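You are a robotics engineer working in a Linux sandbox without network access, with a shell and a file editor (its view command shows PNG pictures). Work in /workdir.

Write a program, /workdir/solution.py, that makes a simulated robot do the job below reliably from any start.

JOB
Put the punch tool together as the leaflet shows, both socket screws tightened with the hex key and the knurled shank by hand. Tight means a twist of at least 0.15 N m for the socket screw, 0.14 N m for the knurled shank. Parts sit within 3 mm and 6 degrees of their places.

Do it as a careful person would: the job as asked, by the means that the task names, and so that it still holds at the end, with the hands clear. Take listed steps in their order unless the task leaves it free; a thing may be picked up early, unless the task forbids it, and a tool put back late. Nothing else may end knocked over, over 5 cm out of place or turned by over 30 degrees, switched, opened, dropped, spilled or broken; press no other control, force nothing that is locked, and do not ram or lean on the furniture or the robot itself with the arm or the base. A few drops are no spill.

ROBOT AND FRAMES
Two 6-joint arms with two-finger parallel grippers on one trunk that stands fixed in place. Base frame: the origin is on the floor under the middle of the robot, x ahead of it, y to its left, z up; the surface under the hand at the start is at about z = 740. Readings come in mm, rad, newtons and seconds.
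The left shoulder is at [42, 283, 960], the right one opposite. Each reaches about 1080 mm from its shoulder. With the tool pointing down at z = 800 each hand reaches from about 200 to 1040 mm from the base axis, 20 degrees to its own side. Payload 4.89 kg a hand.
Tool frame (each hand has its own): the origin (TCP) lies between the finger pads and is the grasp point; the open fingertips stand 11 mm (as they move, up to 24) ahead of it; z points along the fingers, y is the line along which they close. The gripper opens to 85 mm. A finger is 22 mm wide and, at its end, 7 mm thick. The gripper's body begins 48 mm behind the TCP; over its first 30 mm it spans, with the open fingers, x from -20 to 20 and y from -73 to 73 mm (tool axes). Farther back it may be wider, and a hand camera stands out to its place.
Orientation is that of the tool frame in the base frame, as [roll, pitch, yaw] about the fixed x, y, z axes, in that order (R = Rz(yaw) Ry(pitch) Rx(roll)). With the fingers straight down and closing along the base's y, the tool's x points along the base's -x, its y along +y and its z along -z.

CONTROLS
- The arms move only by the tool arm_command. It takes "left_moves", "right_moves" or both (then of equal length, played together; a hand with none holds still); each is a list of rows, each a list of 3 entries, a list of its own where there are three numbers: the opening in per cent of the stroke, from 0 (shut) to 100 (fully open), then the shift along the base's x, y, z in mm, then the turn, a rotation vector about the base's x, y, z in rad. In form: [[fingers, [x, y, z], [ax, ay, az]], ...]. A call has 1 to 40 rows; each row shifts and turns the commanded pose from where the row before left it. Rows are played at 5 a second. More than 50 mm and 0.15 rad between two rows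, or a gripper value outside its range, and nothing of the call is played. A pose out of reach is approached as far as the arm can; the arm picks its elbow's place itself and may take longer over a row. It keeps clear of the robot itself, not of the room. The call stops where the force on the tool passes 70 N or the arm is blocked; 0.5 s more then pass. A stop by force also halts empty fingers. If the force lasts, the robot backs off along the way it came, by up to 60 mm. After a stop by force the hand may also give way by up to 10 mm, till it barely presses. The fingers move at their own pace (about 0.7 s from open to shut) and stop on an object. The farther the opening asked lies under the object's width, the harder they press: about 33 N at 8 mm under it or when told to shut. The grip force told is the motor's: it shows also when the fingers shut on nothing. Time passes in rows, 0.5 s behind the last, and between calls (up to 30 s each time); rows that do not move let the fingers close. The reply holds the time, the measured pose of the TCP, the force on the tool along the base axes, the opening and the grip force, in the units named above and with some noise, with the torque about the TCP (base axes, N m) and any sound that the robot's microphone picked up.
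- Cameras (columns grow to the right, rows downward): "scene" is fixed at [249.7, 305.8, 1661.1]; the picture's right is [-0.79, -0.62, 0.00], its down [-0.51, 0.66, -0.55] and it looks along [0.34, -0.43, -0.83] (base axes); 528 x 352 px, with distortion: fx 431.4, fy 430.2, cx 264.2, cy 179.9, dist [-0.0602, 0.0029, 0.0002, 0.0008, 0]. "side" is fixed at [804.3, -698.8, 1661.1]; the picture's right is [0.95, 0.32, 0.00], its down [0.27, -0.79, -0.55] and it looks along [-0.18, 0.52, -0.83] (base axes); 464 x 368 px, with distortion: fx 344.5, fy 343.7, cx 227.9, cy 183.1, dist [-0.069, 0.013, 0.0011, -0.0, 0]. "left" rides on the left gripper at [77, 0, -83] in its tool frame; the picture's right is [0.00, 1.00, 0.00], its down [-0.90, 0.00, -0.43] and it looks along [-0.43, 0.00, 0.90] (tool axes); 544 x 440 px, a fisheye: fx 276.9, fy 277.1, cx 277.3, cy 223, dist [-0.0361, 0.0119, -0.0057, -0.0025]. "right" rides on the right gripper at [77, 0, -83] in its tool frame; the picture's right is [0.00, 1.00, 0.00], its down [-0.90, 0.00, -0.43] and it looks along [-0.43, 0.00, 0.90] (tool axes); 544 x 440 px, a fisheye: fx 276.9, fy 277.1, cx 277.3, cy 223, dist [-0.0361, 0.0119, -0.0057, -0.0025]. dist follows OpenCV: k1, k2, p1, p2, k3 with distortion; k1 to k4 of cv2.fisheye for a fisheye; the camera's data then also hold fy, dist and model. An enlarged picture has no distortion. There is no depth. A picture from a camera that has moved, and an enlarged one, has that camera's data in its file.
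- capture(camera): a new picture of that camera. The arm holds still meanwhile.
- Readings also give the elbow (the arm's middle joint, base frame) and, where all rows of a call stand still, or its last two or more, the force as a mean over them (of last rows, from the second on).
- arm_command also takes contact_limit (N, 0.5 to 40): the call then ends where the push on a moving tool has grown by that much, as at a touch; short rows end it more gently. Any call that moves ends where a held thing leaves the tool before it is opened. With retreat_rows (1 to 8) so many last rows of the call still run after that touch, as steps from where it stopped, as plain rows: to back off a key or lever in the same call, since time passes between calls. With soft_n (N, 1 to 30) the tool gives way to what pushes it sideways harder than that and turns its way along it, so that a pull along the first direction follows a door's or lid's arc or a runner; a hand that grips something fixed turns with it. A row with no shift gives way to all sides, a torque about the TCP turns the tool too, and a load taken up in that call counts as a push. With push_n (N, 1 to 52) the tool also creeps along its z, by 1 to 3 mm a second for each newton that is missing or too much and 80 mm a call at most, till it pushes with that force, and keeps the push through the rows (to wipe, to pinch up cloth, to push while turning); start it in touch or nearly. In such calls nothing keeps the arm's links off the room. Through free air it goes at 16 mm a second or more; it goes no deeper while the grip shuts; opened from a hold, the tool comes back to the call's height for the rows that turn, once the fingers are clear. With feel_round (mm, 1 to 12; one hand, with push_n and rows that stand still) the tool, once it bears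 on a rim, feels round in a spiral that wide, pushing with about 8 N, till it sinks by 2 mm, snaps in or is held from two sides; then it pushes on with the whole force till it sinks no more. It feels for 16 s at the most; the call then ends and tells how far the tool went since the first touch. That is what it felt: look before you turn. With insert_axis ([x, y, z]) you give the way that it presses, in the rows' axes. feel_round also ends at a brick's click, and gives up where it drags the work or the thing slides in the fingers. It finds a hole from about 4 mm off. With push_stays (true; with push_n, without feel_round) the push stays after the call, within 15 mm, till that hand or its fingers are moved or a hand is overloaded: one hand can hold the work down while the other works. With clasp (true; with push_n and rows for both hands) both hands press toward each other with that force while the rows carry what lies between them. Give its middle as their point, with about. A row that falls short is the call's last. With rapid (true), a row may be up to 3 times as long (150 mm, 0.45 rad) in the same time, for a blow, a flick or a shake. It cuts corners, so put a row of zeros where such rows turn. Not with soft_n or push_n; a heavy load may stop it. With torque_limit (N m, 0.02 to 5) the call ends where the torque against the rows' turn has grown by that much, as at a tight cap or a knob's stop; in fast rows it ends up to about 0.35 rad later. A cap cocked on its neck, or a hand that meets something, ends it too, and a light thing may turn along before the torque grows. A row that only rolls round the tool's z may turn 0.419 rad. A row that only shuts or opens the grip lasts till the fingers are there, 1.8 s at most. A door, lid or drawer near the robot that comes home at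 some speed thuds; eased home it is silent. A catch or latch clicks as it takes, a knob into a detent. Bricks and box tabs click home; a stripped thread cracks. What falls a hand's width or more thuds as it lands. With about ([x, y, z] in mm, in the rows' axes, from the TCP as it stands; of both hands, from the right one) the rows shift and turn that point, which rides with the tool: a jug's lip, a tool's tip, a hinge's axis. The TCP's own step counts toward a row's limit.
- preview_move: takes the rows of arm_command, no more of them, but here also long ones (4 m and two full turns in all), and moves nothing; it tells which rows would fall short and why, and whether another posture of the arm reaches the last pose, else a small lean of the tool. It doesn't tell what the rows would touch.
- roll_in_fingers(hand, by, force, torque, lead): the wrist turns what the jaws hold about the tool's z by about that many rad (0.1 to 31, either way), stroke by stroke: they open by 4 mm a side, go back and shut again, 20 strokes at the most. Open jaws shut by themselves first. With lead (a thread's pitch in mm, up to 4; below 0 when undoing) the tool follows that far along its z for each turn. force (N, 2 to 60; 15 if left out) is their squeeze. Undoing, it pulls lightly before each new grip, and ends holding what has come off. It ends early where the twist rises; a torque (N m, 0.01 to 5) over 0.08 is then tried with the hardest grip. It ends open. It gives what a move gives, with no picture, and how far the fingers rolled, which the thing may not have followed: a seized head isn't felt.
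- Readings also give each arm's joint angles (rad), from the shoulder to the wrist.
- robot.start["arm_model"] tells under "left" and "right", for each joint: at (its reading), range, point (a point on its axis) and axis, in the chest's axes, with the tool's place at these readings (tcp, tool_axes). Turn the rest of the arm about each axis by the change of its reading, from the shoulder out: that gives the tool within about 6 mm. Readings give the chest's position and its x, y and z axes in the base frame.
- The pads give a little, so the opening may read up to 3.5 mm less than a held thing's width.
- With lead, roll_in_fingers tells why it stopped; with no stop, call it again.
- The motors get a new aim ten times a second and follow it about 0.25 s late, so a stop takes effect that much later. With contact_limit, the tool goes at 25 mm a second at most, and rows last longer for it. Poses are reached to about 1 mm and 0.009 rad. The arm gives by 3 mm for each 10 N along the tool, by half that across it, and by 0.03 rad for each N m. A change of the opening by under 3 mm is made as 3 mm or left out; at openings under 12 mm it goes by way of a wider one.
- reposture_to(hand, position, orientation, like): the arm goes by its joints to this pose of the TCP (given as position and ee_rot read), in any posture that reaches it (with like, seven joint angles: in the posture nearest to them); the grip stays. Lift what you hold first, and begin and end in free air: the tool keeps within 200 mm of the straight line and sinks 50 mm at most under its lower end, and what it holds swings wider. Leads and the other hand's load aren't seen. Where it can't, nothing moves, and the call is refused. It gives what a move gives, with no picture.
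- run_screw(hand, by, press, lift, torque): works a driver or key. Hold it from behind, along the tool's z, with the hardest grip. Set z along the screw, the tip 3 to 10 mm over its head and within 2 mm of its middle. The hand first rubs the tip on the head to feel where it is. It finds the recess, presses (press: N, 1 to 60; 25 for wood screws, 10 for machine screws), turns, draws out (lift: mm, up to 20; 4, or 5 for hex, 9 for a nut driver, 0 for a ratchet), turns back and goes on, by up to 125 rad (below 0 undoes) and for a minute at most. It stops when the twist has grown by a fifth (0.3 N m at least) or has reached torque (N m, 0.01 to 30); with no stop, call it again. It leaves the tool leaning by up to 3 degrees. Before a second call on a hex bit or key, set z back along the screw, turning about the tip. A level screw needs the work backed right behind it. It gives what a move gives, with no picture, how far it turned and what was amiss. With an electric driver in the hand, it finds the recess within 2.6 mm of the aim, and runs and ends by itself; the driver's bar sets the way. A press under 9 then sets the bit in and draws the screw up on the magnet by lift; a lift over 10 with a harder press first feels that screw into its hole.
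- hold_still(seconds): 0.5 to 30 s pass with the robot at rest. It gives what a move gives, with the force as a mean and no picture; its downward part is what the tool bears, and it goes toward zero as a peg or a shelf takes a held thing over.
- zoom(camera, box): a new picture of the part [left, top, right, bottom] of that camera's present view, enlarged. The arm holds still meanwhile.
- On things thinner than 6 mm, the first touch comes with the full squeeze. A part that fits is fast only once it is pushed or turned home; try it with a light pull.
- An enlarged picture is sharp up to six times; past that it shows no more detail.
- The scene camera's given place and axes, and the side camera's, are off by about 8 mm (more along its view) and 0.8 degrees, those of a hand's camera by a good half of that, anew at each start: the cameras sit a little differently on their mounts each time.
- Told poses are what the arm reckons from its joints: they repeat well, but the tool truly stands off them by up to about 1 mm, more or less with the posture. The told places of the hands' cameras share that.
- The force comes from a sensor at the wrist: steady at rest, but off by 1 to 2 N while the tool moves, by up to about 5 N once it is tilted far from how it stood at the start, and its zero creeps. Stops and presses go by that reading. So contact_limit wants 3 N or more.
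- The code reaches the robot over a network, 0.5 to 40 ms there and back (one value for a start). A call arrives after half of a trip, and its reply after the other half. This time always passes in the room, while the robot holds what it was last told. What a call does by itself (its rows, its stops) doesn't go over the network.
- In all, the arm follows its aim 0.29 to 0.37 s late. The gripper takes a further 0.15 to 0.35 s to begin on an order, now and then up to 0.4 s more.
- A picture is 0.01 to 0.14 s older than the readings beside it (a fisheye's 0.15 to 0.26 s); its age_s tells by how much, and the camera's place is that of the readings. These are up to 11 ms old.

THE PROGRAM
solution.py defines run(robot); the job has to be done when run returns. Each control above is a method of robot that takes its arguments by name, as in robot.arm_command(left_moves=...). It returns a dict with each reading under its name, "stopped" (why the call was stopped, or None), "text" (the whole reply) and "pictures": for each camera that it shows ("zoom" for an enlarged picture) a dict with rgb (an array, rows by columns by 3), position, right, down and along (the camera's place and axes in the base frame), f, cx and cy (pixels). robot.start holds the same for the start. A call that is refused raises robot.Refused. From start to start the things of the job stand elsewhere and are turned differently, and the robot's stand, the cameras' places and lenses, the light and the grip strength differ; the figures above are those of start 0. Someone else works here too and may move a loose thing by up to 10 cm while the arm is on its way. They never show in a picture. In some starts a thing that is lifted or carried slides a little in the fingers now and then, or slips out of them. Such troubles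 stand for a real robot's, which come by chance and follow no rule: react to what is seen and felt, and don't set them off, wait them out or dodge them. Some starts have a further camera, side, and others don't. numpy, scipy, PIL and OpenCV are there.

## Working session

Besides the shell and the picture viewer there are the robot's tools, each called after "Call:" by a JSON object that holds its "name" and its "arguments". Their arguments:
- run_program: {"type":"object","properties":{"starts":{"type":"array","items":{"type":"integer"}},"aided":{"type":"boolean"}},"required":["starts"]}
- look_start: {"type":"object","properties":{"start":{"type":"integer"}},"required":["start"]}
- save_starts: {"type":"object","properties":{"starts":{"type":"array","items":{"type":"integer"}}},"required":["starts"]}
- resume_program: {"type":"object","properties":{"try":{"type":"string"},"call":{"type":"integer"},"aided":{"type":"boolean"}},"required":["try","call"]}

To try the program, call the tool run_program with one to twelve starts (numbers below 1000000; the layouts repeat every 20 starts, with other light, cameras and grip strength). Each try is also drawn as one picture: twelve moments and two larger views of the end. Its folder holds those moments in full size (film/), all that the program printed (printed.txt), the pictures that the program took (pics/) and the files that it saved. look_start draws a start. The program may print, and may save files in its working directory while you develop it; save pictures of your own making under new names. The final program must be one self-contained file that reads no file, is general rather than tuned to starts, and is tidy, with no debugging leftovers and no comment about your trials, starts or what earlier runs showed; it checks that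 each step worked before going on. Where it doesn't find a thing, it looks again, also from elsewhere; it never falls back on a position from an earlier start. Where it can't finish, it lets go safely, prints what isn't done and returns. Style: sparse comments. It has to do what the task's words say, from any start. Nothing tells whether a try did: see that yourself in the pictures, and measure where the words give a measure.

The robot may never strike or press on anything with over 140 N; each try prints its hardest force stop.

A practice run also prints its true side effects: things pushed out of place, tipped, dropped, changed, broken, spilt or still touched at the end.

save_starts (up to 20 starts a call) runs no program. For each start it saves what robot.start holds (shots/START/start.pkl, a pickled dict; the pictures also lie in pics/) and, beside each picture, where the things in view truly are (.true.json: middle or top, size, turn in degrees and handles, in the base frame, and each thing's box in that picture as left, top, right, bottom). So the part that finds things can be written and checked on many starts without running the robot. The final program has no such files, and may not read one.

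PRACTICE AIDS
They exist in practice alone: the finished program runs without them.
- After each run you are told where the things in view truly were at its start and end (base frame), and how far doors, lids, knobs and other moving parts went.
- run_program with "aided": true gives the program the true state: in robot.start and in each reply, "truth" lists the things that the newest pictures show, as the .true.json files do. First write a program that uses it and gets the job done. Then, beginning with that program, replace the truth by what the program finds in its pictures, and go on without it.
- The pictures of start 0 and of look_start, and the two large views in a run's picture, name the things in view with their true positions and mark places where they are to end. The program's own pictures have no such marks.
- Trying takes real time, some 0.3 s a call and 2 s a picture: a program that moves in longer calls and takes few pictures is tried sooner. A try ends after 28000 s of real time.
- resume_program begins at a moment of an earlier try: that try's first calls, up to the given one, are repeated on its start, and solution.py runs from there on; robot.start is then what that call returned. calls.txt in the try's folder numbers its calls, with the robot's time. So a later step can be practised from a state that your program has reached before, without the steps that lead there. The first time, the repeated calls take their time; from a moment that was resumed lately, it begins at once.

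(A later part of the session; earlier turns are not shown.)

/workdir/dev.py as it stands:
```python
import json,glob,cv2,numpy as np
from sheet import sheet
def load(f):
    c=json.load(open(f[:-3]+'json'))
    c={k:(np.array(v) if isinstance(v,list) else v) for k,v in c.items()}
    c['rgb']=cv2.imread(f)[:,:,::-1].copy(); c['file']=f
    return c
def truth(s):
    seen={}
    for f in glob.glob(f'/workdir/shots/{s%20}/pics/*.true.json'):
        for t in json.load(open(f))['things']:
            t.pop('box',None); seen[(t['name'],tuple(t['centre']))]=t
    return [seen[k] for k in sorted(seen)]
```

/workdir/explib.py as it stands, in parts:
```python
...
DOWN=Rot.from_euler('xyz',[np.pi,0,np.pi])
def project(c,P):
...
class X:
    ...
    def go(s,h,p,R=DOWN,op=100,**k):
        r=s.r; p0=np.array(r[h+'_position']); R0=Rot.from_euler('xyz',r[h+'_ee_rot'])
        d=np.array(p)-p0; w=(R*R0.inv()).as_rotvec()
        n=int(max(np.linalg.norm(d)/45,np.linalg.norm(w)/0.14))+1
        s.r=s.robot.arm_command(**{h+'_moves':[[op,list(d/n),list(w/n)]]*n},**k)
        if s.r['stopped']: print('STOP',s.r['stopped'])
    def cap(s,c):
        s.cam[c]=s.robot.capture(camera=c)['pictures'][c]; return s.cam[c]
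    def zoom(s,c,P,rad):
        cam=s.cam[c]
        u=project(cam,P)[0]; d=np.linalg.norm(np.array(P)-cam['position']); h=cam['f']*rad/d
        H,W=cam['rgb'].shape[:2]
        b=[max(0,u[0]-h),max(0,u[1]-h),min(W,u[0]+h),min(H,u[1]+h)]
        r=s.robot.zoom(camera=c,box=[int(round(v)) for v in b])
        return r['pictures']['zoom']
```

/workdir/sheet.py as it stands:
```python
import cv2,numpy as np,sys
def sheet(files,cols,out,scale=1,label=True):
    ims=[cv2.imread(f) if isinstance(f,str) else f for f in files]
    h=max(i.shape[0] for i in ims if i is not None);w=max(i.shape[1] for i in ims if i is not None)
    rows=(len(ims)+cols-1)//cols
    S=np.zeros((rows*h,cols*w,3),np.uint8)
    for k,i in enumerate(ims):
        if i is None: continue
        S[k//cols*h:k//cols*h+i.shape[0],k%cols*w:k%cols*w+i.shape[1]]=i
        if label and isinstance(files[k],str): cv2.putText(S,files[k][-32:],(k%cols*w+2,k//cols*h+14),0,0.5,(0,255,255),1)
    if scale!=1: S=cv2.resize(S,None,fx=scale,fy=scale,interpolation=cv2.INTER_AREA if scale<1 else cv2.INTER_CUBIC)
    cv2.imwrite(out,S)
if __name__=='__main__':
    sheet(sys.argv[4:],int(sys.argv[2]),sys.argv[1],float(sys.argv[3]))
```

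Call:
{"name": "run_program", "arguments": {"starts": [3], "aided": true}}

```text
start 3: the program ran to its end; ended at 122 s after 132 calls; force stops 0; side effects: none; picture: runs/006_start3/film.png
truly, at the start (base frame, mm): stripper plate middle [485.0, -54.0, 749.0], turned 118.0 degrees; punch bar middle [702.0, -381.0, 766.0], turned -87.0 degrees; head plate middle [762.0, -380.0, 769.0], turned -90.0 degrees; guide pillar middle [715.0, 240.0, 809.0], turned -90.0 degrees; dowel pin middle [665.0, 240.0, 773.0], turned -90.0 degrees; die button middle [507.0, -399.0, 752.0], turned -174.0 degrees; die spring middle [441.0, -321.0, 760.0], turned -25.0 degrees; guide bush middle [416.0, -432.0, 752.0], turned 86.0 degrees; round punch middle [750.0, 158.0, 765.0], turned -117.0 degrees; guide pillar middle [715.0, 190.0, 809.0], turned -90.0 degrees; dowel pin middle [665.0, 190.0, 773.0], turned -90.0 degrees; die button middle [419.0, -206.0, 752.0], turned -101.0 degrees; die spring middle [751.0, -138.0, 760.0], turned 77.0 degrees; guide bush middle [595.0, -510.0, 752.0], turned 140.0 degrees; round punch middle [732.0, 24.0, 765.0], turned -170.0 degrees; socket screw middle [717.0, 91.0, 772.0], turned -138.0 degrees
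truly, at the end (base frame, mm): stripper plate middle [485.0, -54.0, 749.0], turned 118.0 degrees; punch bar middle [702.0, -381.0, 766.0], turned -87.0 degrees; head plate middle [762.0, -380.0, 769.0], turned -90.0 degrees; guide pillar middle [715.0, 240.0, 809.0], turned -90.0 degrees; dowel pin middle [665.0, 240.0, 773.0], turned -90.0 degrees; die button middle [507.0, -399.0, 752.0], turned -174.0 degrees; die spring middle [441.0, -321.0, 760.0], turned -25.0 degrees; guide bush middle [416.0, -432.0, 752.0], turned 86.0 degrees; round punch middle [750.0, 158.0, 765.0], turned -117.0 degrees; guide pillar middle [715.0, 190.0, 809.0], turned -90.0 degrees; dowel pin middle [665.0, 190.0, 773.0], turned -90.0 degrees; die button middle [419.0, -206.0, 752.0], turned -101.0 degrees; die spring middle [751.0, -138.0, 760.0], turned 77.0 degrees; guide bush middle [595.0, -510.0, 752.0], turned 140.0 degrees; round punch middle [732.0, 24.0, 765.0], turned -170.0 degrees; socket screw middle [717.0, 91.0, 772.0], turned -138.0 degrees
[659.6, -129.5, 899.8] [659.6, -129.5, 899.8] [-3.14, 0.005, 3.142] [-3.14, 0.005, 3.142] [ 660. -130.  900.] [3.142 0.    3.142]
[620.0, -130.3, 830.3] [620.0, -130.3, 830.3] [3.138, -0.002, -3.141] [3.138, -0.002, -3.141] [ 620. -130.  830.] [3.142 0.    3.142]
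[603.2, -70.5, 889.3] [603.2, -70.5, 889.3] [-3.14, -0.002, -1.639] [-3.14, -0.002, -1.639] [604.2442321 -70.1503008 890.       ] [-3.142  0.    -1.642]
[603.8, -189.0, 889.5] [603.8, -189.0, 889.5] [3.136, -0.002, 1.642] [3.136, -0.002, 1.642] [ 604.2442321 -189.8496992  890.       ] [3.142 0.    1.642]
[578.3, -130.2, 873.0] [578.3, -130.2, 873.0] [-3.135, 0.505, 3.141] [-3.135, 0.505, 3.141] [ 578.384923   -130.          872.14102235] [3.142 0.5   3.142]
[666.7, -130.0, 850.3] [666.7, -130.0, 850.3] [3.14, -0.401, 3.14] [3.14, -0.401, 3.14] [ 666.57366405 -130.          850.42354913] [ 3.142 -0.4    3.142]
[619.9, -108.3, 830.3] [619.9, -108.2, 830.3] [-3.14, 0.003, -2.337] [-3.14, 0.004, -2.339] [ 620.90120128 -108.47931727  830.        ] [-3.142  0.    -2.342]
[621.7, -151.5, 830.2] [621.7, -151.5, 830.2] [-3.142, 0.004, 2.339] [-3.142, 0.004, 2.339] [ 620.90120128 -151.52068273  830.        ] [3.142 0.    2.342]
[659.7, -129.4, 900.0] [659.7, -129.4, 900.0] [-3.141, 0.002, -3.142] [-3.141, 0.002, -3.142] [ 660. -130.  900.] [3.142 0.    3.142]
[620.5, -128.8, 830.0] [620.5, -128.8, 830.0] [-3.141, 0.002, -3.142] [-3.141, 0.002, -3.142] [ 620. -130.  830.] [3.142 0.    3.142]
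[603.7, -70.3, 888.9] [603.7, -70.3, 888.9] [-3.137, -0.002, -1.644] [-3.137, -0.002, -1.644] [604.2442321 -70.1503008 890.       ] [-3.142  0.    -1.642]
[603.4, -188.8, 891.7] [603.4, -188.8, 891.7] [3.138, 0.002, 1.646] [3.138, 0.002, 1.646] [ 604.2442321 -189.8496992  890.       ] [3.142 0.    1.642]
[579.0, -130.5, 872.4] [579.0, -130.5, 872.3] [3.14, 0.499, -3.136] [3.14, 0.499, -3.136] [ 578.384923   -130.          872.14102235] [3.142 0.5   3.142]
[665.4, -129.9, 850.6] [665.3, -129.9, 850.6] [-3.136, -0.402, 3.141] [-3.136, -0.402, 3.141] [ 666.57366405 -130.          850.42354913] [ 3.142 -0.4    3.142]
[620.9, -108.1, 830.1] [620.9, -108.1, 830.1] [3.14, -0.002, -2.342] [3.14, -0.002, -2.342] [ 620.90120128 -108.47931727  830.        ] [-3.142  0.    -2.342]
[621.1, -151.8, 830.1] [621.1, -151.8, 830.1] [3.136, 0.0, 2.342] [3.136, 0.0, 2.342] [ 620.90120128 -151.52068273  830.        ] [3.142 0.    2.342]
```

```bash
cd /workdir; ls runs/006*; cat runs/006*/printed.txt; python3 - <<'E'
from dev import *
from explib import *
log=pickle.load(open('runs/006_start3/grip.pkl','rb'))
out=[]
for k,(p,e,op,z,z2) in enumerate(log):
    R=Rot.from_euler('xyz',e)
    s=2.5 if k<6 else 1.25
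    a=(np.arange(550)-275)/s;zz=(np.arange(500)-400)/s
    A,Z=np.meshgrid(a,zz)
    G=np.stack([0*A,A,Z] if k<4 else [A,0*A,Z],-1).reshape(-1,3)
    u=project(z,R.apply(G)+p).reshape(500,550,2).astype(np.float32)
    im=cv2.remap(z['rgb'],u[...,0],u[...,1],cv2.INTER_CUBIC)[:,:,::-1]
    im=(255*(im/255.)**0.55).astype(np.uint8).copy()
    for v in range(-300,301,20):
        cv2.line(im,(int(275+v*s),0),(int(275+v*s),500),(0,160,0) if v else (0,0,255),1)
        cv2.line(im,(0,int(400+v*s)),(550,int(400+v*s)),(0,160,0) if v else (0,0,255),1)
    cv2.putText(im,str(op),(5,20),0,.6,(0,255,255),2)
    out.append(im)
sheet([out[i] for i in (0,1,2,3,4,6)],3,'/tmp/a.png')
E
```

```text
cal.pkl
calls.txt
film
film.png
grip.pkl
pics
printed.txt
solution.py
[659.6, -129.5, 899.8] [659.6, -129.5, 899.8] [-3.14, 0.005, 3.142] [-3.14, 0.005, 3.142] [ 660. -130.  900.] [3.142 0.    3.142]
[620.0, -130.3, 830.3] [620.0, -130.3, 830.3] [3.138, -0.002, -3.141] [3.138, -0.002, -3.141] [ 620. -130.  830.] [3.142 0.    3.142]
[603.2, -70.5, 889.3] [603.2, -70.5, 889.3] [-3.14, -0.002, -1.639] [-3.14, -0.002, -1.639] [604.2442321 -70.1503008 890.       ] [-3.142  0.    -1.642]
[603.8, -189.0, 889.5] [603.8, -189.0, 889.5] [3.136, -0.002, 1.642] [3.136, -0.002, 1.642] [ 604.2442321 -189.8496992  890.       ] [3.142 0.    1.642]
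[578.3, -130.2, 873.0] [578.3, -130.2, 873.0] [-3.135, 0.505, 3.141] [-3.135, 0.505, 3.141] [ 578.384923   -130.          872.14102235] [3.142 0.5   3.142]
[666.7, -130.0, 850.3] [666.7, -130.0, 850.3] [3.14, -0.401, 3.14] [3.14, -0.401, 3.14] [ 666.57366405 -130.          850.42354913] [ 3.142 -0.4    3.142]
[619.9, -108.3, 830.3] [619.9, -108.2, 830.3] [-3.14, 0.003, -2.337] [-3.14, 0.004, -2.339] [ 620.90120128 -108.47931727  830.        ] [-3.142  0.    -2.342]
[621.7, -151.5, 830.2] [621.7, -151.5, 830.2] [-3.142, 0.004, 2.339] [-3.142, 0.004, 2.339] [ 620.90120128 -151.52068273  830.        ] [3.142 0.    2.342]
[659.7, -129.4, 900.0] [659.7, -129.4, 900.0] [-3.141, 0.002, -3.142] [-3.141, 0.002, -3.142] [ 660. -130.  900.] [3.142 0.    3.142]
[620.5, -128.8, 830.0] [620.5, -128.8, 830.0] [-3.141, 0.002, -3.142] [-3.141, 0.002, -3.142] [ 620. -130.  830.] [3.142 0.    3.142]
[603.7, -70.3, 888.9] [603.7, -70.3, 888.9] [-3.137, -0.002, -1.644] [-3.137, -0.002, -1.644] [604.2442321 -70.1503008 890.       ] [-3.142  0.    -1.642]
[603.4, -188.8, 891.7] [603.4, -188.8, 891.7] [3.138, 0.002, 1.646] [3.138, 0.002, 1.646] [ 604.2442321 -189.8496992  890.       ] [3.142 0.    1.642]
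[579.0, -130.5, 872.4] [579.0, -130.5, 872.3] [3.14, 0.499, -3.136] [3.14, 0.499, -3.136] [ 578.384923   -130.          872.14102235] [3.142 0.5   3.142]
[665.4, -129.9, 850.6] [665.3, -129.9, 850.6] [-3.136, -0.402, 3.141] [-3.136, -0.402, 3.141] [ 666.57366405 -130.          850.42354913] [ 3.142 -0.4    3.142]
[620.9, -108.1, 830.1] [620.9, -108.1, 830.1] [3.14, -0.002, -2.342] [3.14, -0.002, -2.342] [ 620.90120128 -108.47931727  830.        ] [-3.142  0.    -2.342]
[621.1, -151.8, 830.1] [621.1, -151.8, 830.1] [3.136, 0.0, 2.342] [3.136, 0.0, 2.342] [ 620.90120128 -151.52068273  830.        ] [3.142 0.    2.342]
```

View /tmp/a.png

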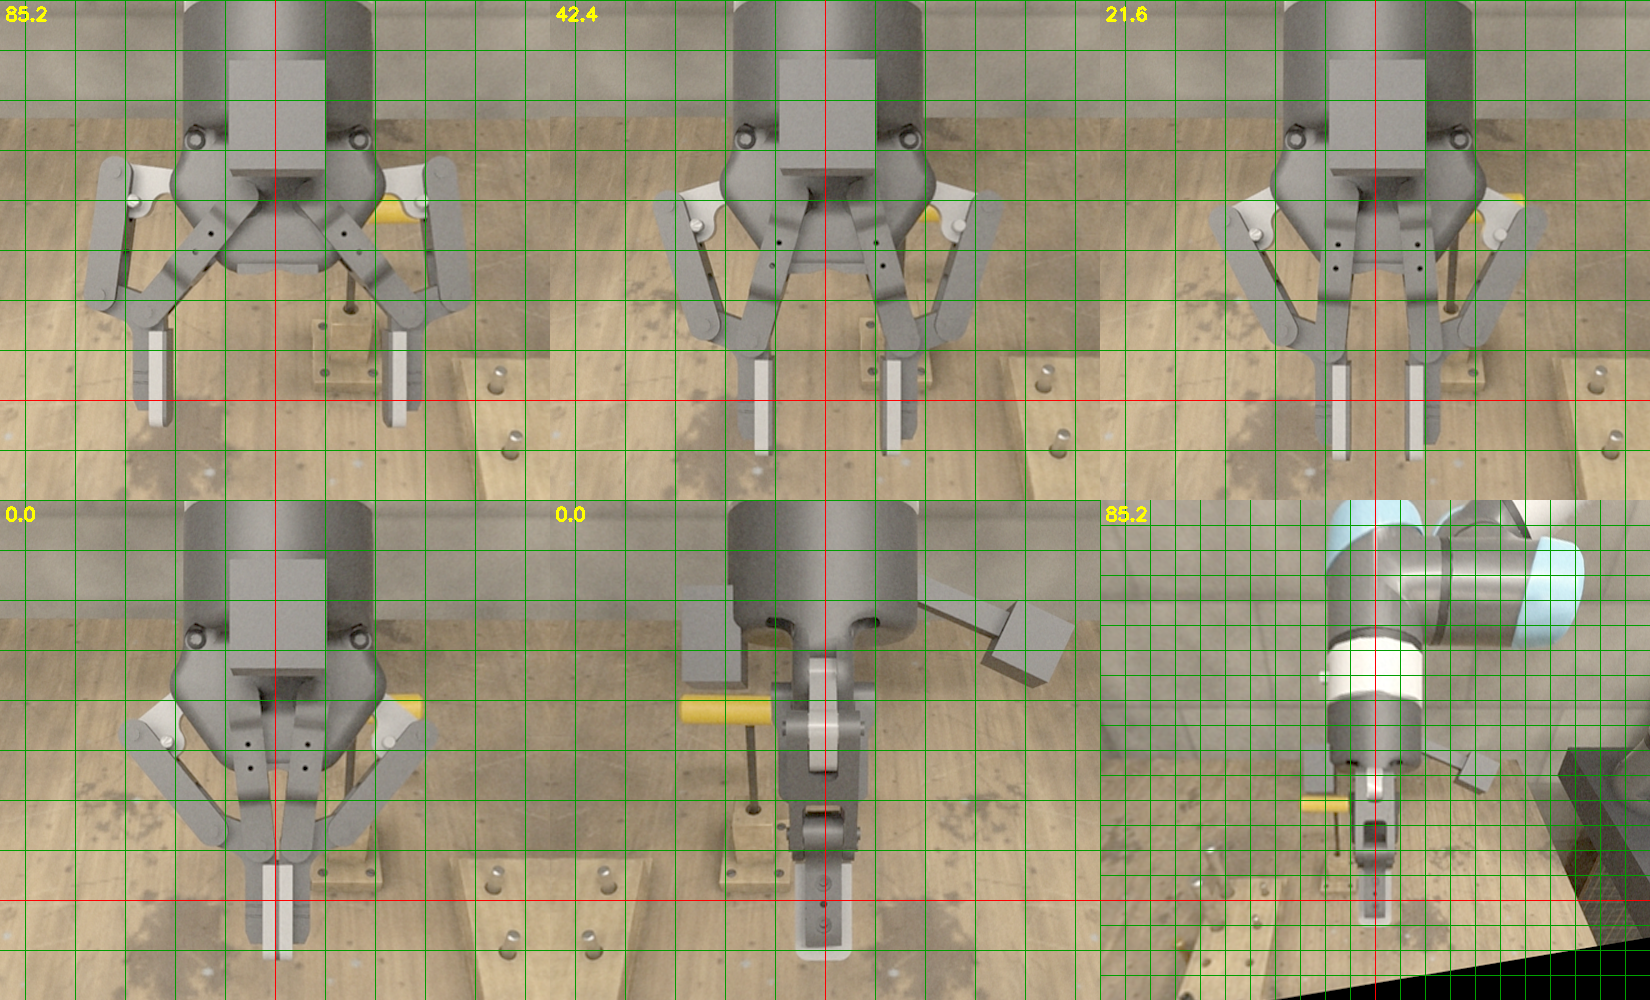

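```bash
cd /workdir; cat > cal0.py <<'E'
from dev import *
from explib import *
from scipy.optimize import least_squares
np.set_printoptions(precision=2,suppress=True,linewidth=160)
log=pickle.load(open('runs/006_start3/cal.pkl','rb'))
def field(c):
    if 'F' not in c:
        L=cv2.GaussianBlur(np.log(c['rgb'].astype(np.float32)+15),(0,0),1.0)
        gx=cv2.Sobel(L,-1,1,0)/8;gy=cv2.Sobel(L,-1,0,1)/8
        a=(gx*gx).mean(2);b=(gy*gy).mean(2);d=(gx*gy).mean(2);m=np.sqrt(a+b)+1e-6
        n=m*(m+0.04)
        c['F']=np.dstack([(a-b)/n,2*d/n])
    return c['F']
def corr(c,q):
    M=np.array([c['right'],c['down'],c['along']]).T
    N=M@Rot.from_rotvec(q[3:]/1000).as_matrix()
    d=dict(c);d['position']=c['position']+M@q[:3];d['right'],d['down'],d['along']=N.T
    return d
def shift(c,circles,rng):
    t=np.linspace(0,2*np.pi,60,endpoint=False);U=[];W=[]
    for C,r in circles:
        u=project(c,C+r*np.c_[np.cos(t),np.sin(t),0*t]);tt=np.roll(u,-1,0)-np.roll(u,1,0)
        a=np.arctan2(tt[:,1],tt[:,0])+np.pi/2
        U.append(u);W.append(np.c_[np.cos(2*a),np.sin(2*a)])
    U=np.vstack(U);W=np.vstack(W);o=np.zeros(2)
    if U.min()<3 or U.max()>540: return None
    for g in (np.arange(-rng,rng+1,1.),np.arange(-1,1.01,.125)):
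        S=np.stack(np.meshgrid(g,g),-1).reshape(-1,2)+o
        V=cv2.remap(c['F'],(S[:,None]+U).astype(np.float32),None,cv2.INTER_LINEAR)
        sc=(V*W).sum(2).mean(1);o=S[sc.argmax()]
    return o,sc.max()
def holes(b,g):
    H=np.array([[0,-g[0]],[0,g[0]],[0,-g[1]],[0,g[1]],[g[4],-g[2]],[g[4],g[2]],[g[4],-g[3]],[g[4],g[3]]])
    return Rot.from_rotvec([0,0,b[3]/1000]).apply(np.c_[H,np.zeros(8)])+b[:3]
if __name__=='__main__':
  rad=np.array([8.3,8.3,10.3,10.3,4.3,4.3,4.3,4.3])
  for h in ('right','left'):
    views=[z for l in log if l[0]==h for z in l[4]]
    for z in views: field(z)
    x=np.r_[np.zeros(6),600,-130,764,0,82,48,48,18,30.]
    for it,rng in enumerate((45,25,8,4)):
        obs=[]
        for k,z in enumerate(views):
            c=corr(z,x[:6])
            H=holes(x[6:10],x[10:])
            for i,C in enumerate(H):
                s=shift(c,[(C,rad[i]+.8),(C-[0,0,.8],rad[i])],rng)
                if s and s[1]>0.3: obs.append((k,i,project(c,C)[0]+s[0]))
        def res(x):
            H=holes(x[6:10],x[10:]);cs=[corr(z,x[:6]) for z in views]
            return np.concatenate([(project(cs[k],H[i])[0]-u)*((H[i]-cs[k]['position'])@cs[k]['along'])/cs[k]['f'] for k,i,u in obs])
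        x=least_squares(res,x,loss='cauchy',f_scale=1 if it<2 else .3).x
        print(h,len(obs),x,np.median(abs(res(x))))
    r=res(x).reshape(-1,2)
    print([r[[o[0]//2==k for o in obs]].mean(0).round(2).tolist() for k in range(8)])
    pickle.dump(x,open(f'/tmp/cal_{h}.pkl','wb'))
    # radii
    H=holes(x[6:10],x[10:])
    for i in (0,2,4,6):
        out=[]
        for rr in np.arange(rad[i]-.6,rad[i]+1.5,.15):
            sc=[]
            for k,j,u in obs:
                if j//2!=i//2 or k not in(2,3,12,13,14,15): continue
                c=corr(views[k],x[:6]);d=u-project(c,H[j])[0];c['cx']+=d[0];c['cy']+=d[1]
                t=np.linspace(0,2*np.pi,60,endpoint=False)
                U=project(c,H[j]+np.c_[rr*np.cos(t),rr*np.sin(t),0*t+min(0,rr-rad[i]-.8)])
                sc.append(np.linalg.norm(cv2.remap(c['F'],U[None].astype(np.float32),None,1),axis=2).mean())
            out.append('%.2f:%.2f'%(rr,np.mean(sc)))
        print(' '.join(out))
E
python3 cal0.py
```

```text
right 31 [  -1.83    1.02    5.45   14.28    3.2    -5.53  601.24 -133.02  767.44   -0.49   79.1    49.28   50.77   14.96   26.47] 0.13462773966646105
right 29 [   -0.44     1.52     4.91    16.12    -6.71     2.41   599.15  -133.06   767.58    -8.46    78.99 -1010.89    50.79    14.94    28.58] 0.11851825151360695
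right 29 [   -0.88     0.65     4.11    10.36    -3.21     0.48   599.23  -133.03   767.82    -5.69    78.64 -2527.59    50.98    15.01    28.58] 0.06547251227516063
right 27 [    -0.92      0.68      4.23     10.76     -2.89      0.25    599.11   -133.01    767.82     -5.54     78.58 -92084.72     50.96     15.       28.69] 0.06282749452272399
[[0.14, 0.03], [0.1, -0.04], [-0.02, -0.12], [-0.2, 0.07], [-0.07, -0.06], [-0.03, -0.05], [-0.09, 0.22], [0.03, 0.17]]
7.70:0.43 7.85:0.43 8.00:0.43 8.15:0.44 8.30:0.45 8.45:0.46 8.60:0.48 8.75:0.49 8.90:0.49 9.05:0.48 9.20:0.43 9.35:0.37 9.50:0.32 9.65:0.30
9.70:nan 9.85:nan 10.00:nan 10.15:nan 10.30:nan 10.45:nan 10.60:nan 10.75:nan 10.90:nan 11.05:nan 11.20:nan 11.35:nan 11.50:nan 11.65:nan
3.70:0.65 3.85:0.79 4.00:0.85 4.15:0.86 4.30:0.82 4.45:0.70 4.60:0.56 4.75:0.52 4.90:0.59 5.05:0.66 5.20:0.65 5.35:0.59 5.50:0.47 5.65:0.35 5.80:0.26
3.70:0.59 3.85:0.74 4.00:0.82 4.15:0.84 4.30:0.81 4.45:0.70 4.60:0.57 4.75:0.54 4.90:0.59 5.05:0.65 5.20:0.65 5.35:0.60 5.50:0.49 5.65:0.36 5.80:0.26
left 32 [   1.73    0.22    4.45    3.12  -13.08   -4.27  599.48 -132.38  767.17   -4.84   78.68   48.49   50.61   14.94   26.48] 0.11181422162808843
left 29 [    0.17    -0.11     3.84     0.77    -2.27   -11.13   599.54  -132.26   767.19     2.8     79.33 10925.17    50.88    14.95    26.44] 0.0934528263642059
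left 29 [      0.87       0.34       3.97       3.32      -7.71      -5.84     599.25    -132.28     767.26      -4.05      78.85 -614349.18      50.83      14.94
      26.67] 0.08099104143217384
left 29 [        0.64         0.22         3.85         2.6         -5.99        -7.34       599.33      -132.28       767.25        -2.03        79.09 -60206296.54
        50.87        14.95        26.61] 0.07311676944328595
[[0.09, 0.05], [-0.05, 0.08], [-0.06, -0.06], [-0.24, 0.22], [-0.09, -0.1], [0.11, -0.21], [0.05, 0.08], [0.08, -0.01]]
7.70:0.34 7.85:0.32 8.00:0.35 8.15:0.37 8.30:0.39 8.45:0.39 8.60:0.41 8.75:0.44 8.90:0.46 9.05:0.48 9.20:0.50 9.35:0.49 9.50:0.46 9.65:0.42
9.70:nan 9.85:nan 10.00:nan 10.15:nan 10.30:nan 10.45:nan 10.60:nan 10.75:nan 10.90:nan 11.05:nan 11.20:nan 11.35:nan 11.50:nan 11.65:nan
3.70:0.49 3.85:0.67 4.00:0.81 4.15:0.84 4.30:0.81 4.45:0.70 4.60:0.57 4.75:0.54 4.90:0.60 5.05:0.68 5.20:0.67 5.35:0.60 5.50:0.47 5.65:0.31 5.80:0.20
3.70:0.47 3.85:0.62 4.00:0.77 4.15:0.81 4.30:0.80 4.45:0.73 4.60:0.60 4.75:0.57 4.90:0.63 5.05:0.71 5.20:0.72 5.35:0.66 5.50:0.53 5.65:0.36 5.80:0.23
numpy/_core/fromnumeric.py:3860: RuntimeWarning: Mean of empty slice.
  return _methods._mean(a, axis=axis, dtype=dtype,
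numpy/_core/_methods.py:144: RuntimeWarning: invalid value encountered in scalar divide
  ret = ret.dtype.type(ret / rcount)
```

```bash
cd /workdir; python3 - <<'E'
from cal0 import *
x=pickle.load(open('/tmp/cal_right.pkl','rb'))
out=[]
for l in (log[0],log[4]):
  S=0
  for z in l[4]:
    c=corr(z,x[:6]);s=6
    xs=np.arange(-65*s,55*s)/s+600;ys=np.arange(-120*s,120*s)/s-130
    G=np.stack(np.meshgrid(xs,ys,[767.8],indexing='ij'),-1).reshape(-1,3)
    u=project(c,G).reshape(len(xs),len(ys),2).astype(np.float32)
    im=cv2.remap(c['rgb'],u[...,0],u[...,1],cv2.INTER_CUBIC)[:,:,::-1]
    S=np.where(im>0,im,S).astype(np.uint8)
  S[(np.round(xs,3)%10==0),::3]=(0,255,0);S[::3,np.round(ys,3)%10==0]=(0,255,0)
  out.append(S)
sheet(out,1,'/tmp/a.png')
E
```

```text
(no output)
```

View /tmp/a.png

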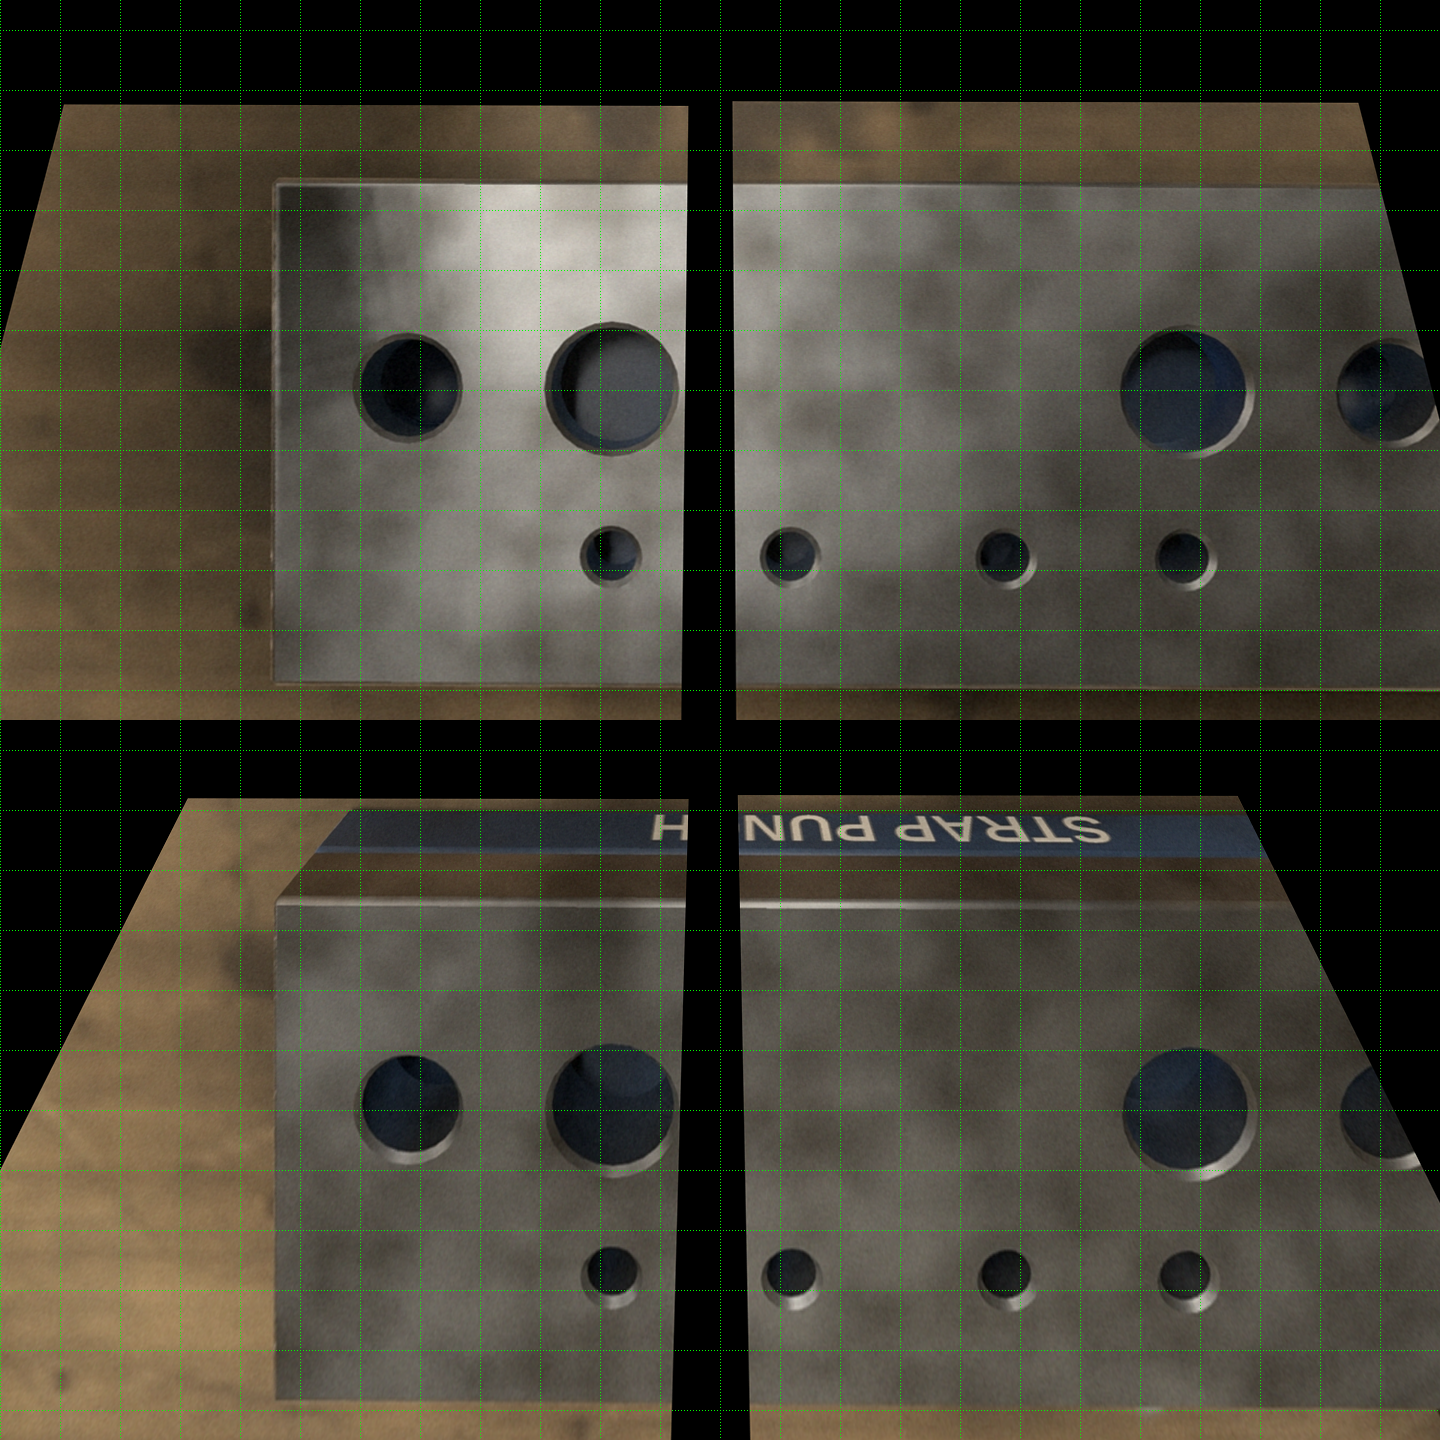

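```bash
cd /workdir
cat explib.py > solution.py; cat >> solution.py <<'E'
def run(robot):
    x=X(robot)
    def both(pl,pr,R):
        r=x.r;mv={};ds={}
        for h,p in (('left',pl),('right',pr)):
            ds[h]=(np.array(p)-np.array(r[h+'_position']),(R*Rot.from_euler('xyz',r[h+'_ee_rot']).inv()).as_rotvec())
        n=int(max(np.linalg.norm(d) for d,w in ds.values())/45)+1
        x.r=robot.arm_command(**{h+'_moves':[[100,list(d/n),list(w/n)]]*n+[[100,[0,0,0],[0,0,0]]]*3 for h,(d,w) in ds.items()})
        if x.r['stopped']: print(x.r['stopped'])
        x.cap('left');x.cap('right')
    z=970
    for px,yl,yr,t in ((740,330,-170,-.12),(610,330,-170,.05),(460,330,-170,.1),(460,90,-420,.1),(610,90,-420,.05),(740,90,-420,-.12)):
        both([px,yl,z],[px,yr,z],Rot.from_rotvec([0,t,0])*DOWN)
    d=[t['centre'] for t in robot.start['truth'] if t['name']=='dowel pin']
    B=np.array([d[0][0]-57,min(v[1] for v in d)-320,768.])
    x.go('left',[600,400,1000])
    for h in ('right','left'):
        for yaw,tilt,hh,off in ((1.5,0,130,55),(0,-0.55,120,30),(0,0.45,120,30),(-1.5,0,130,55)):
            R=Rot.from_rotvec([0,0,yaw])*Rot.from_rotvec([0,tilt,0])*DOWN
            if yaw==1.5: x.go(h,B+[0,0,220],R)
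            x.go(h,B-R.apply([off,0,hh]),R)
            r=robot.hold_still(seconds=.6)
            c=x.cap(h)
            x.zoom(h,B,100)
        x.go(h,[600,-480 if h=='right' else -100,1000])
E
```

```text
(no output)
```

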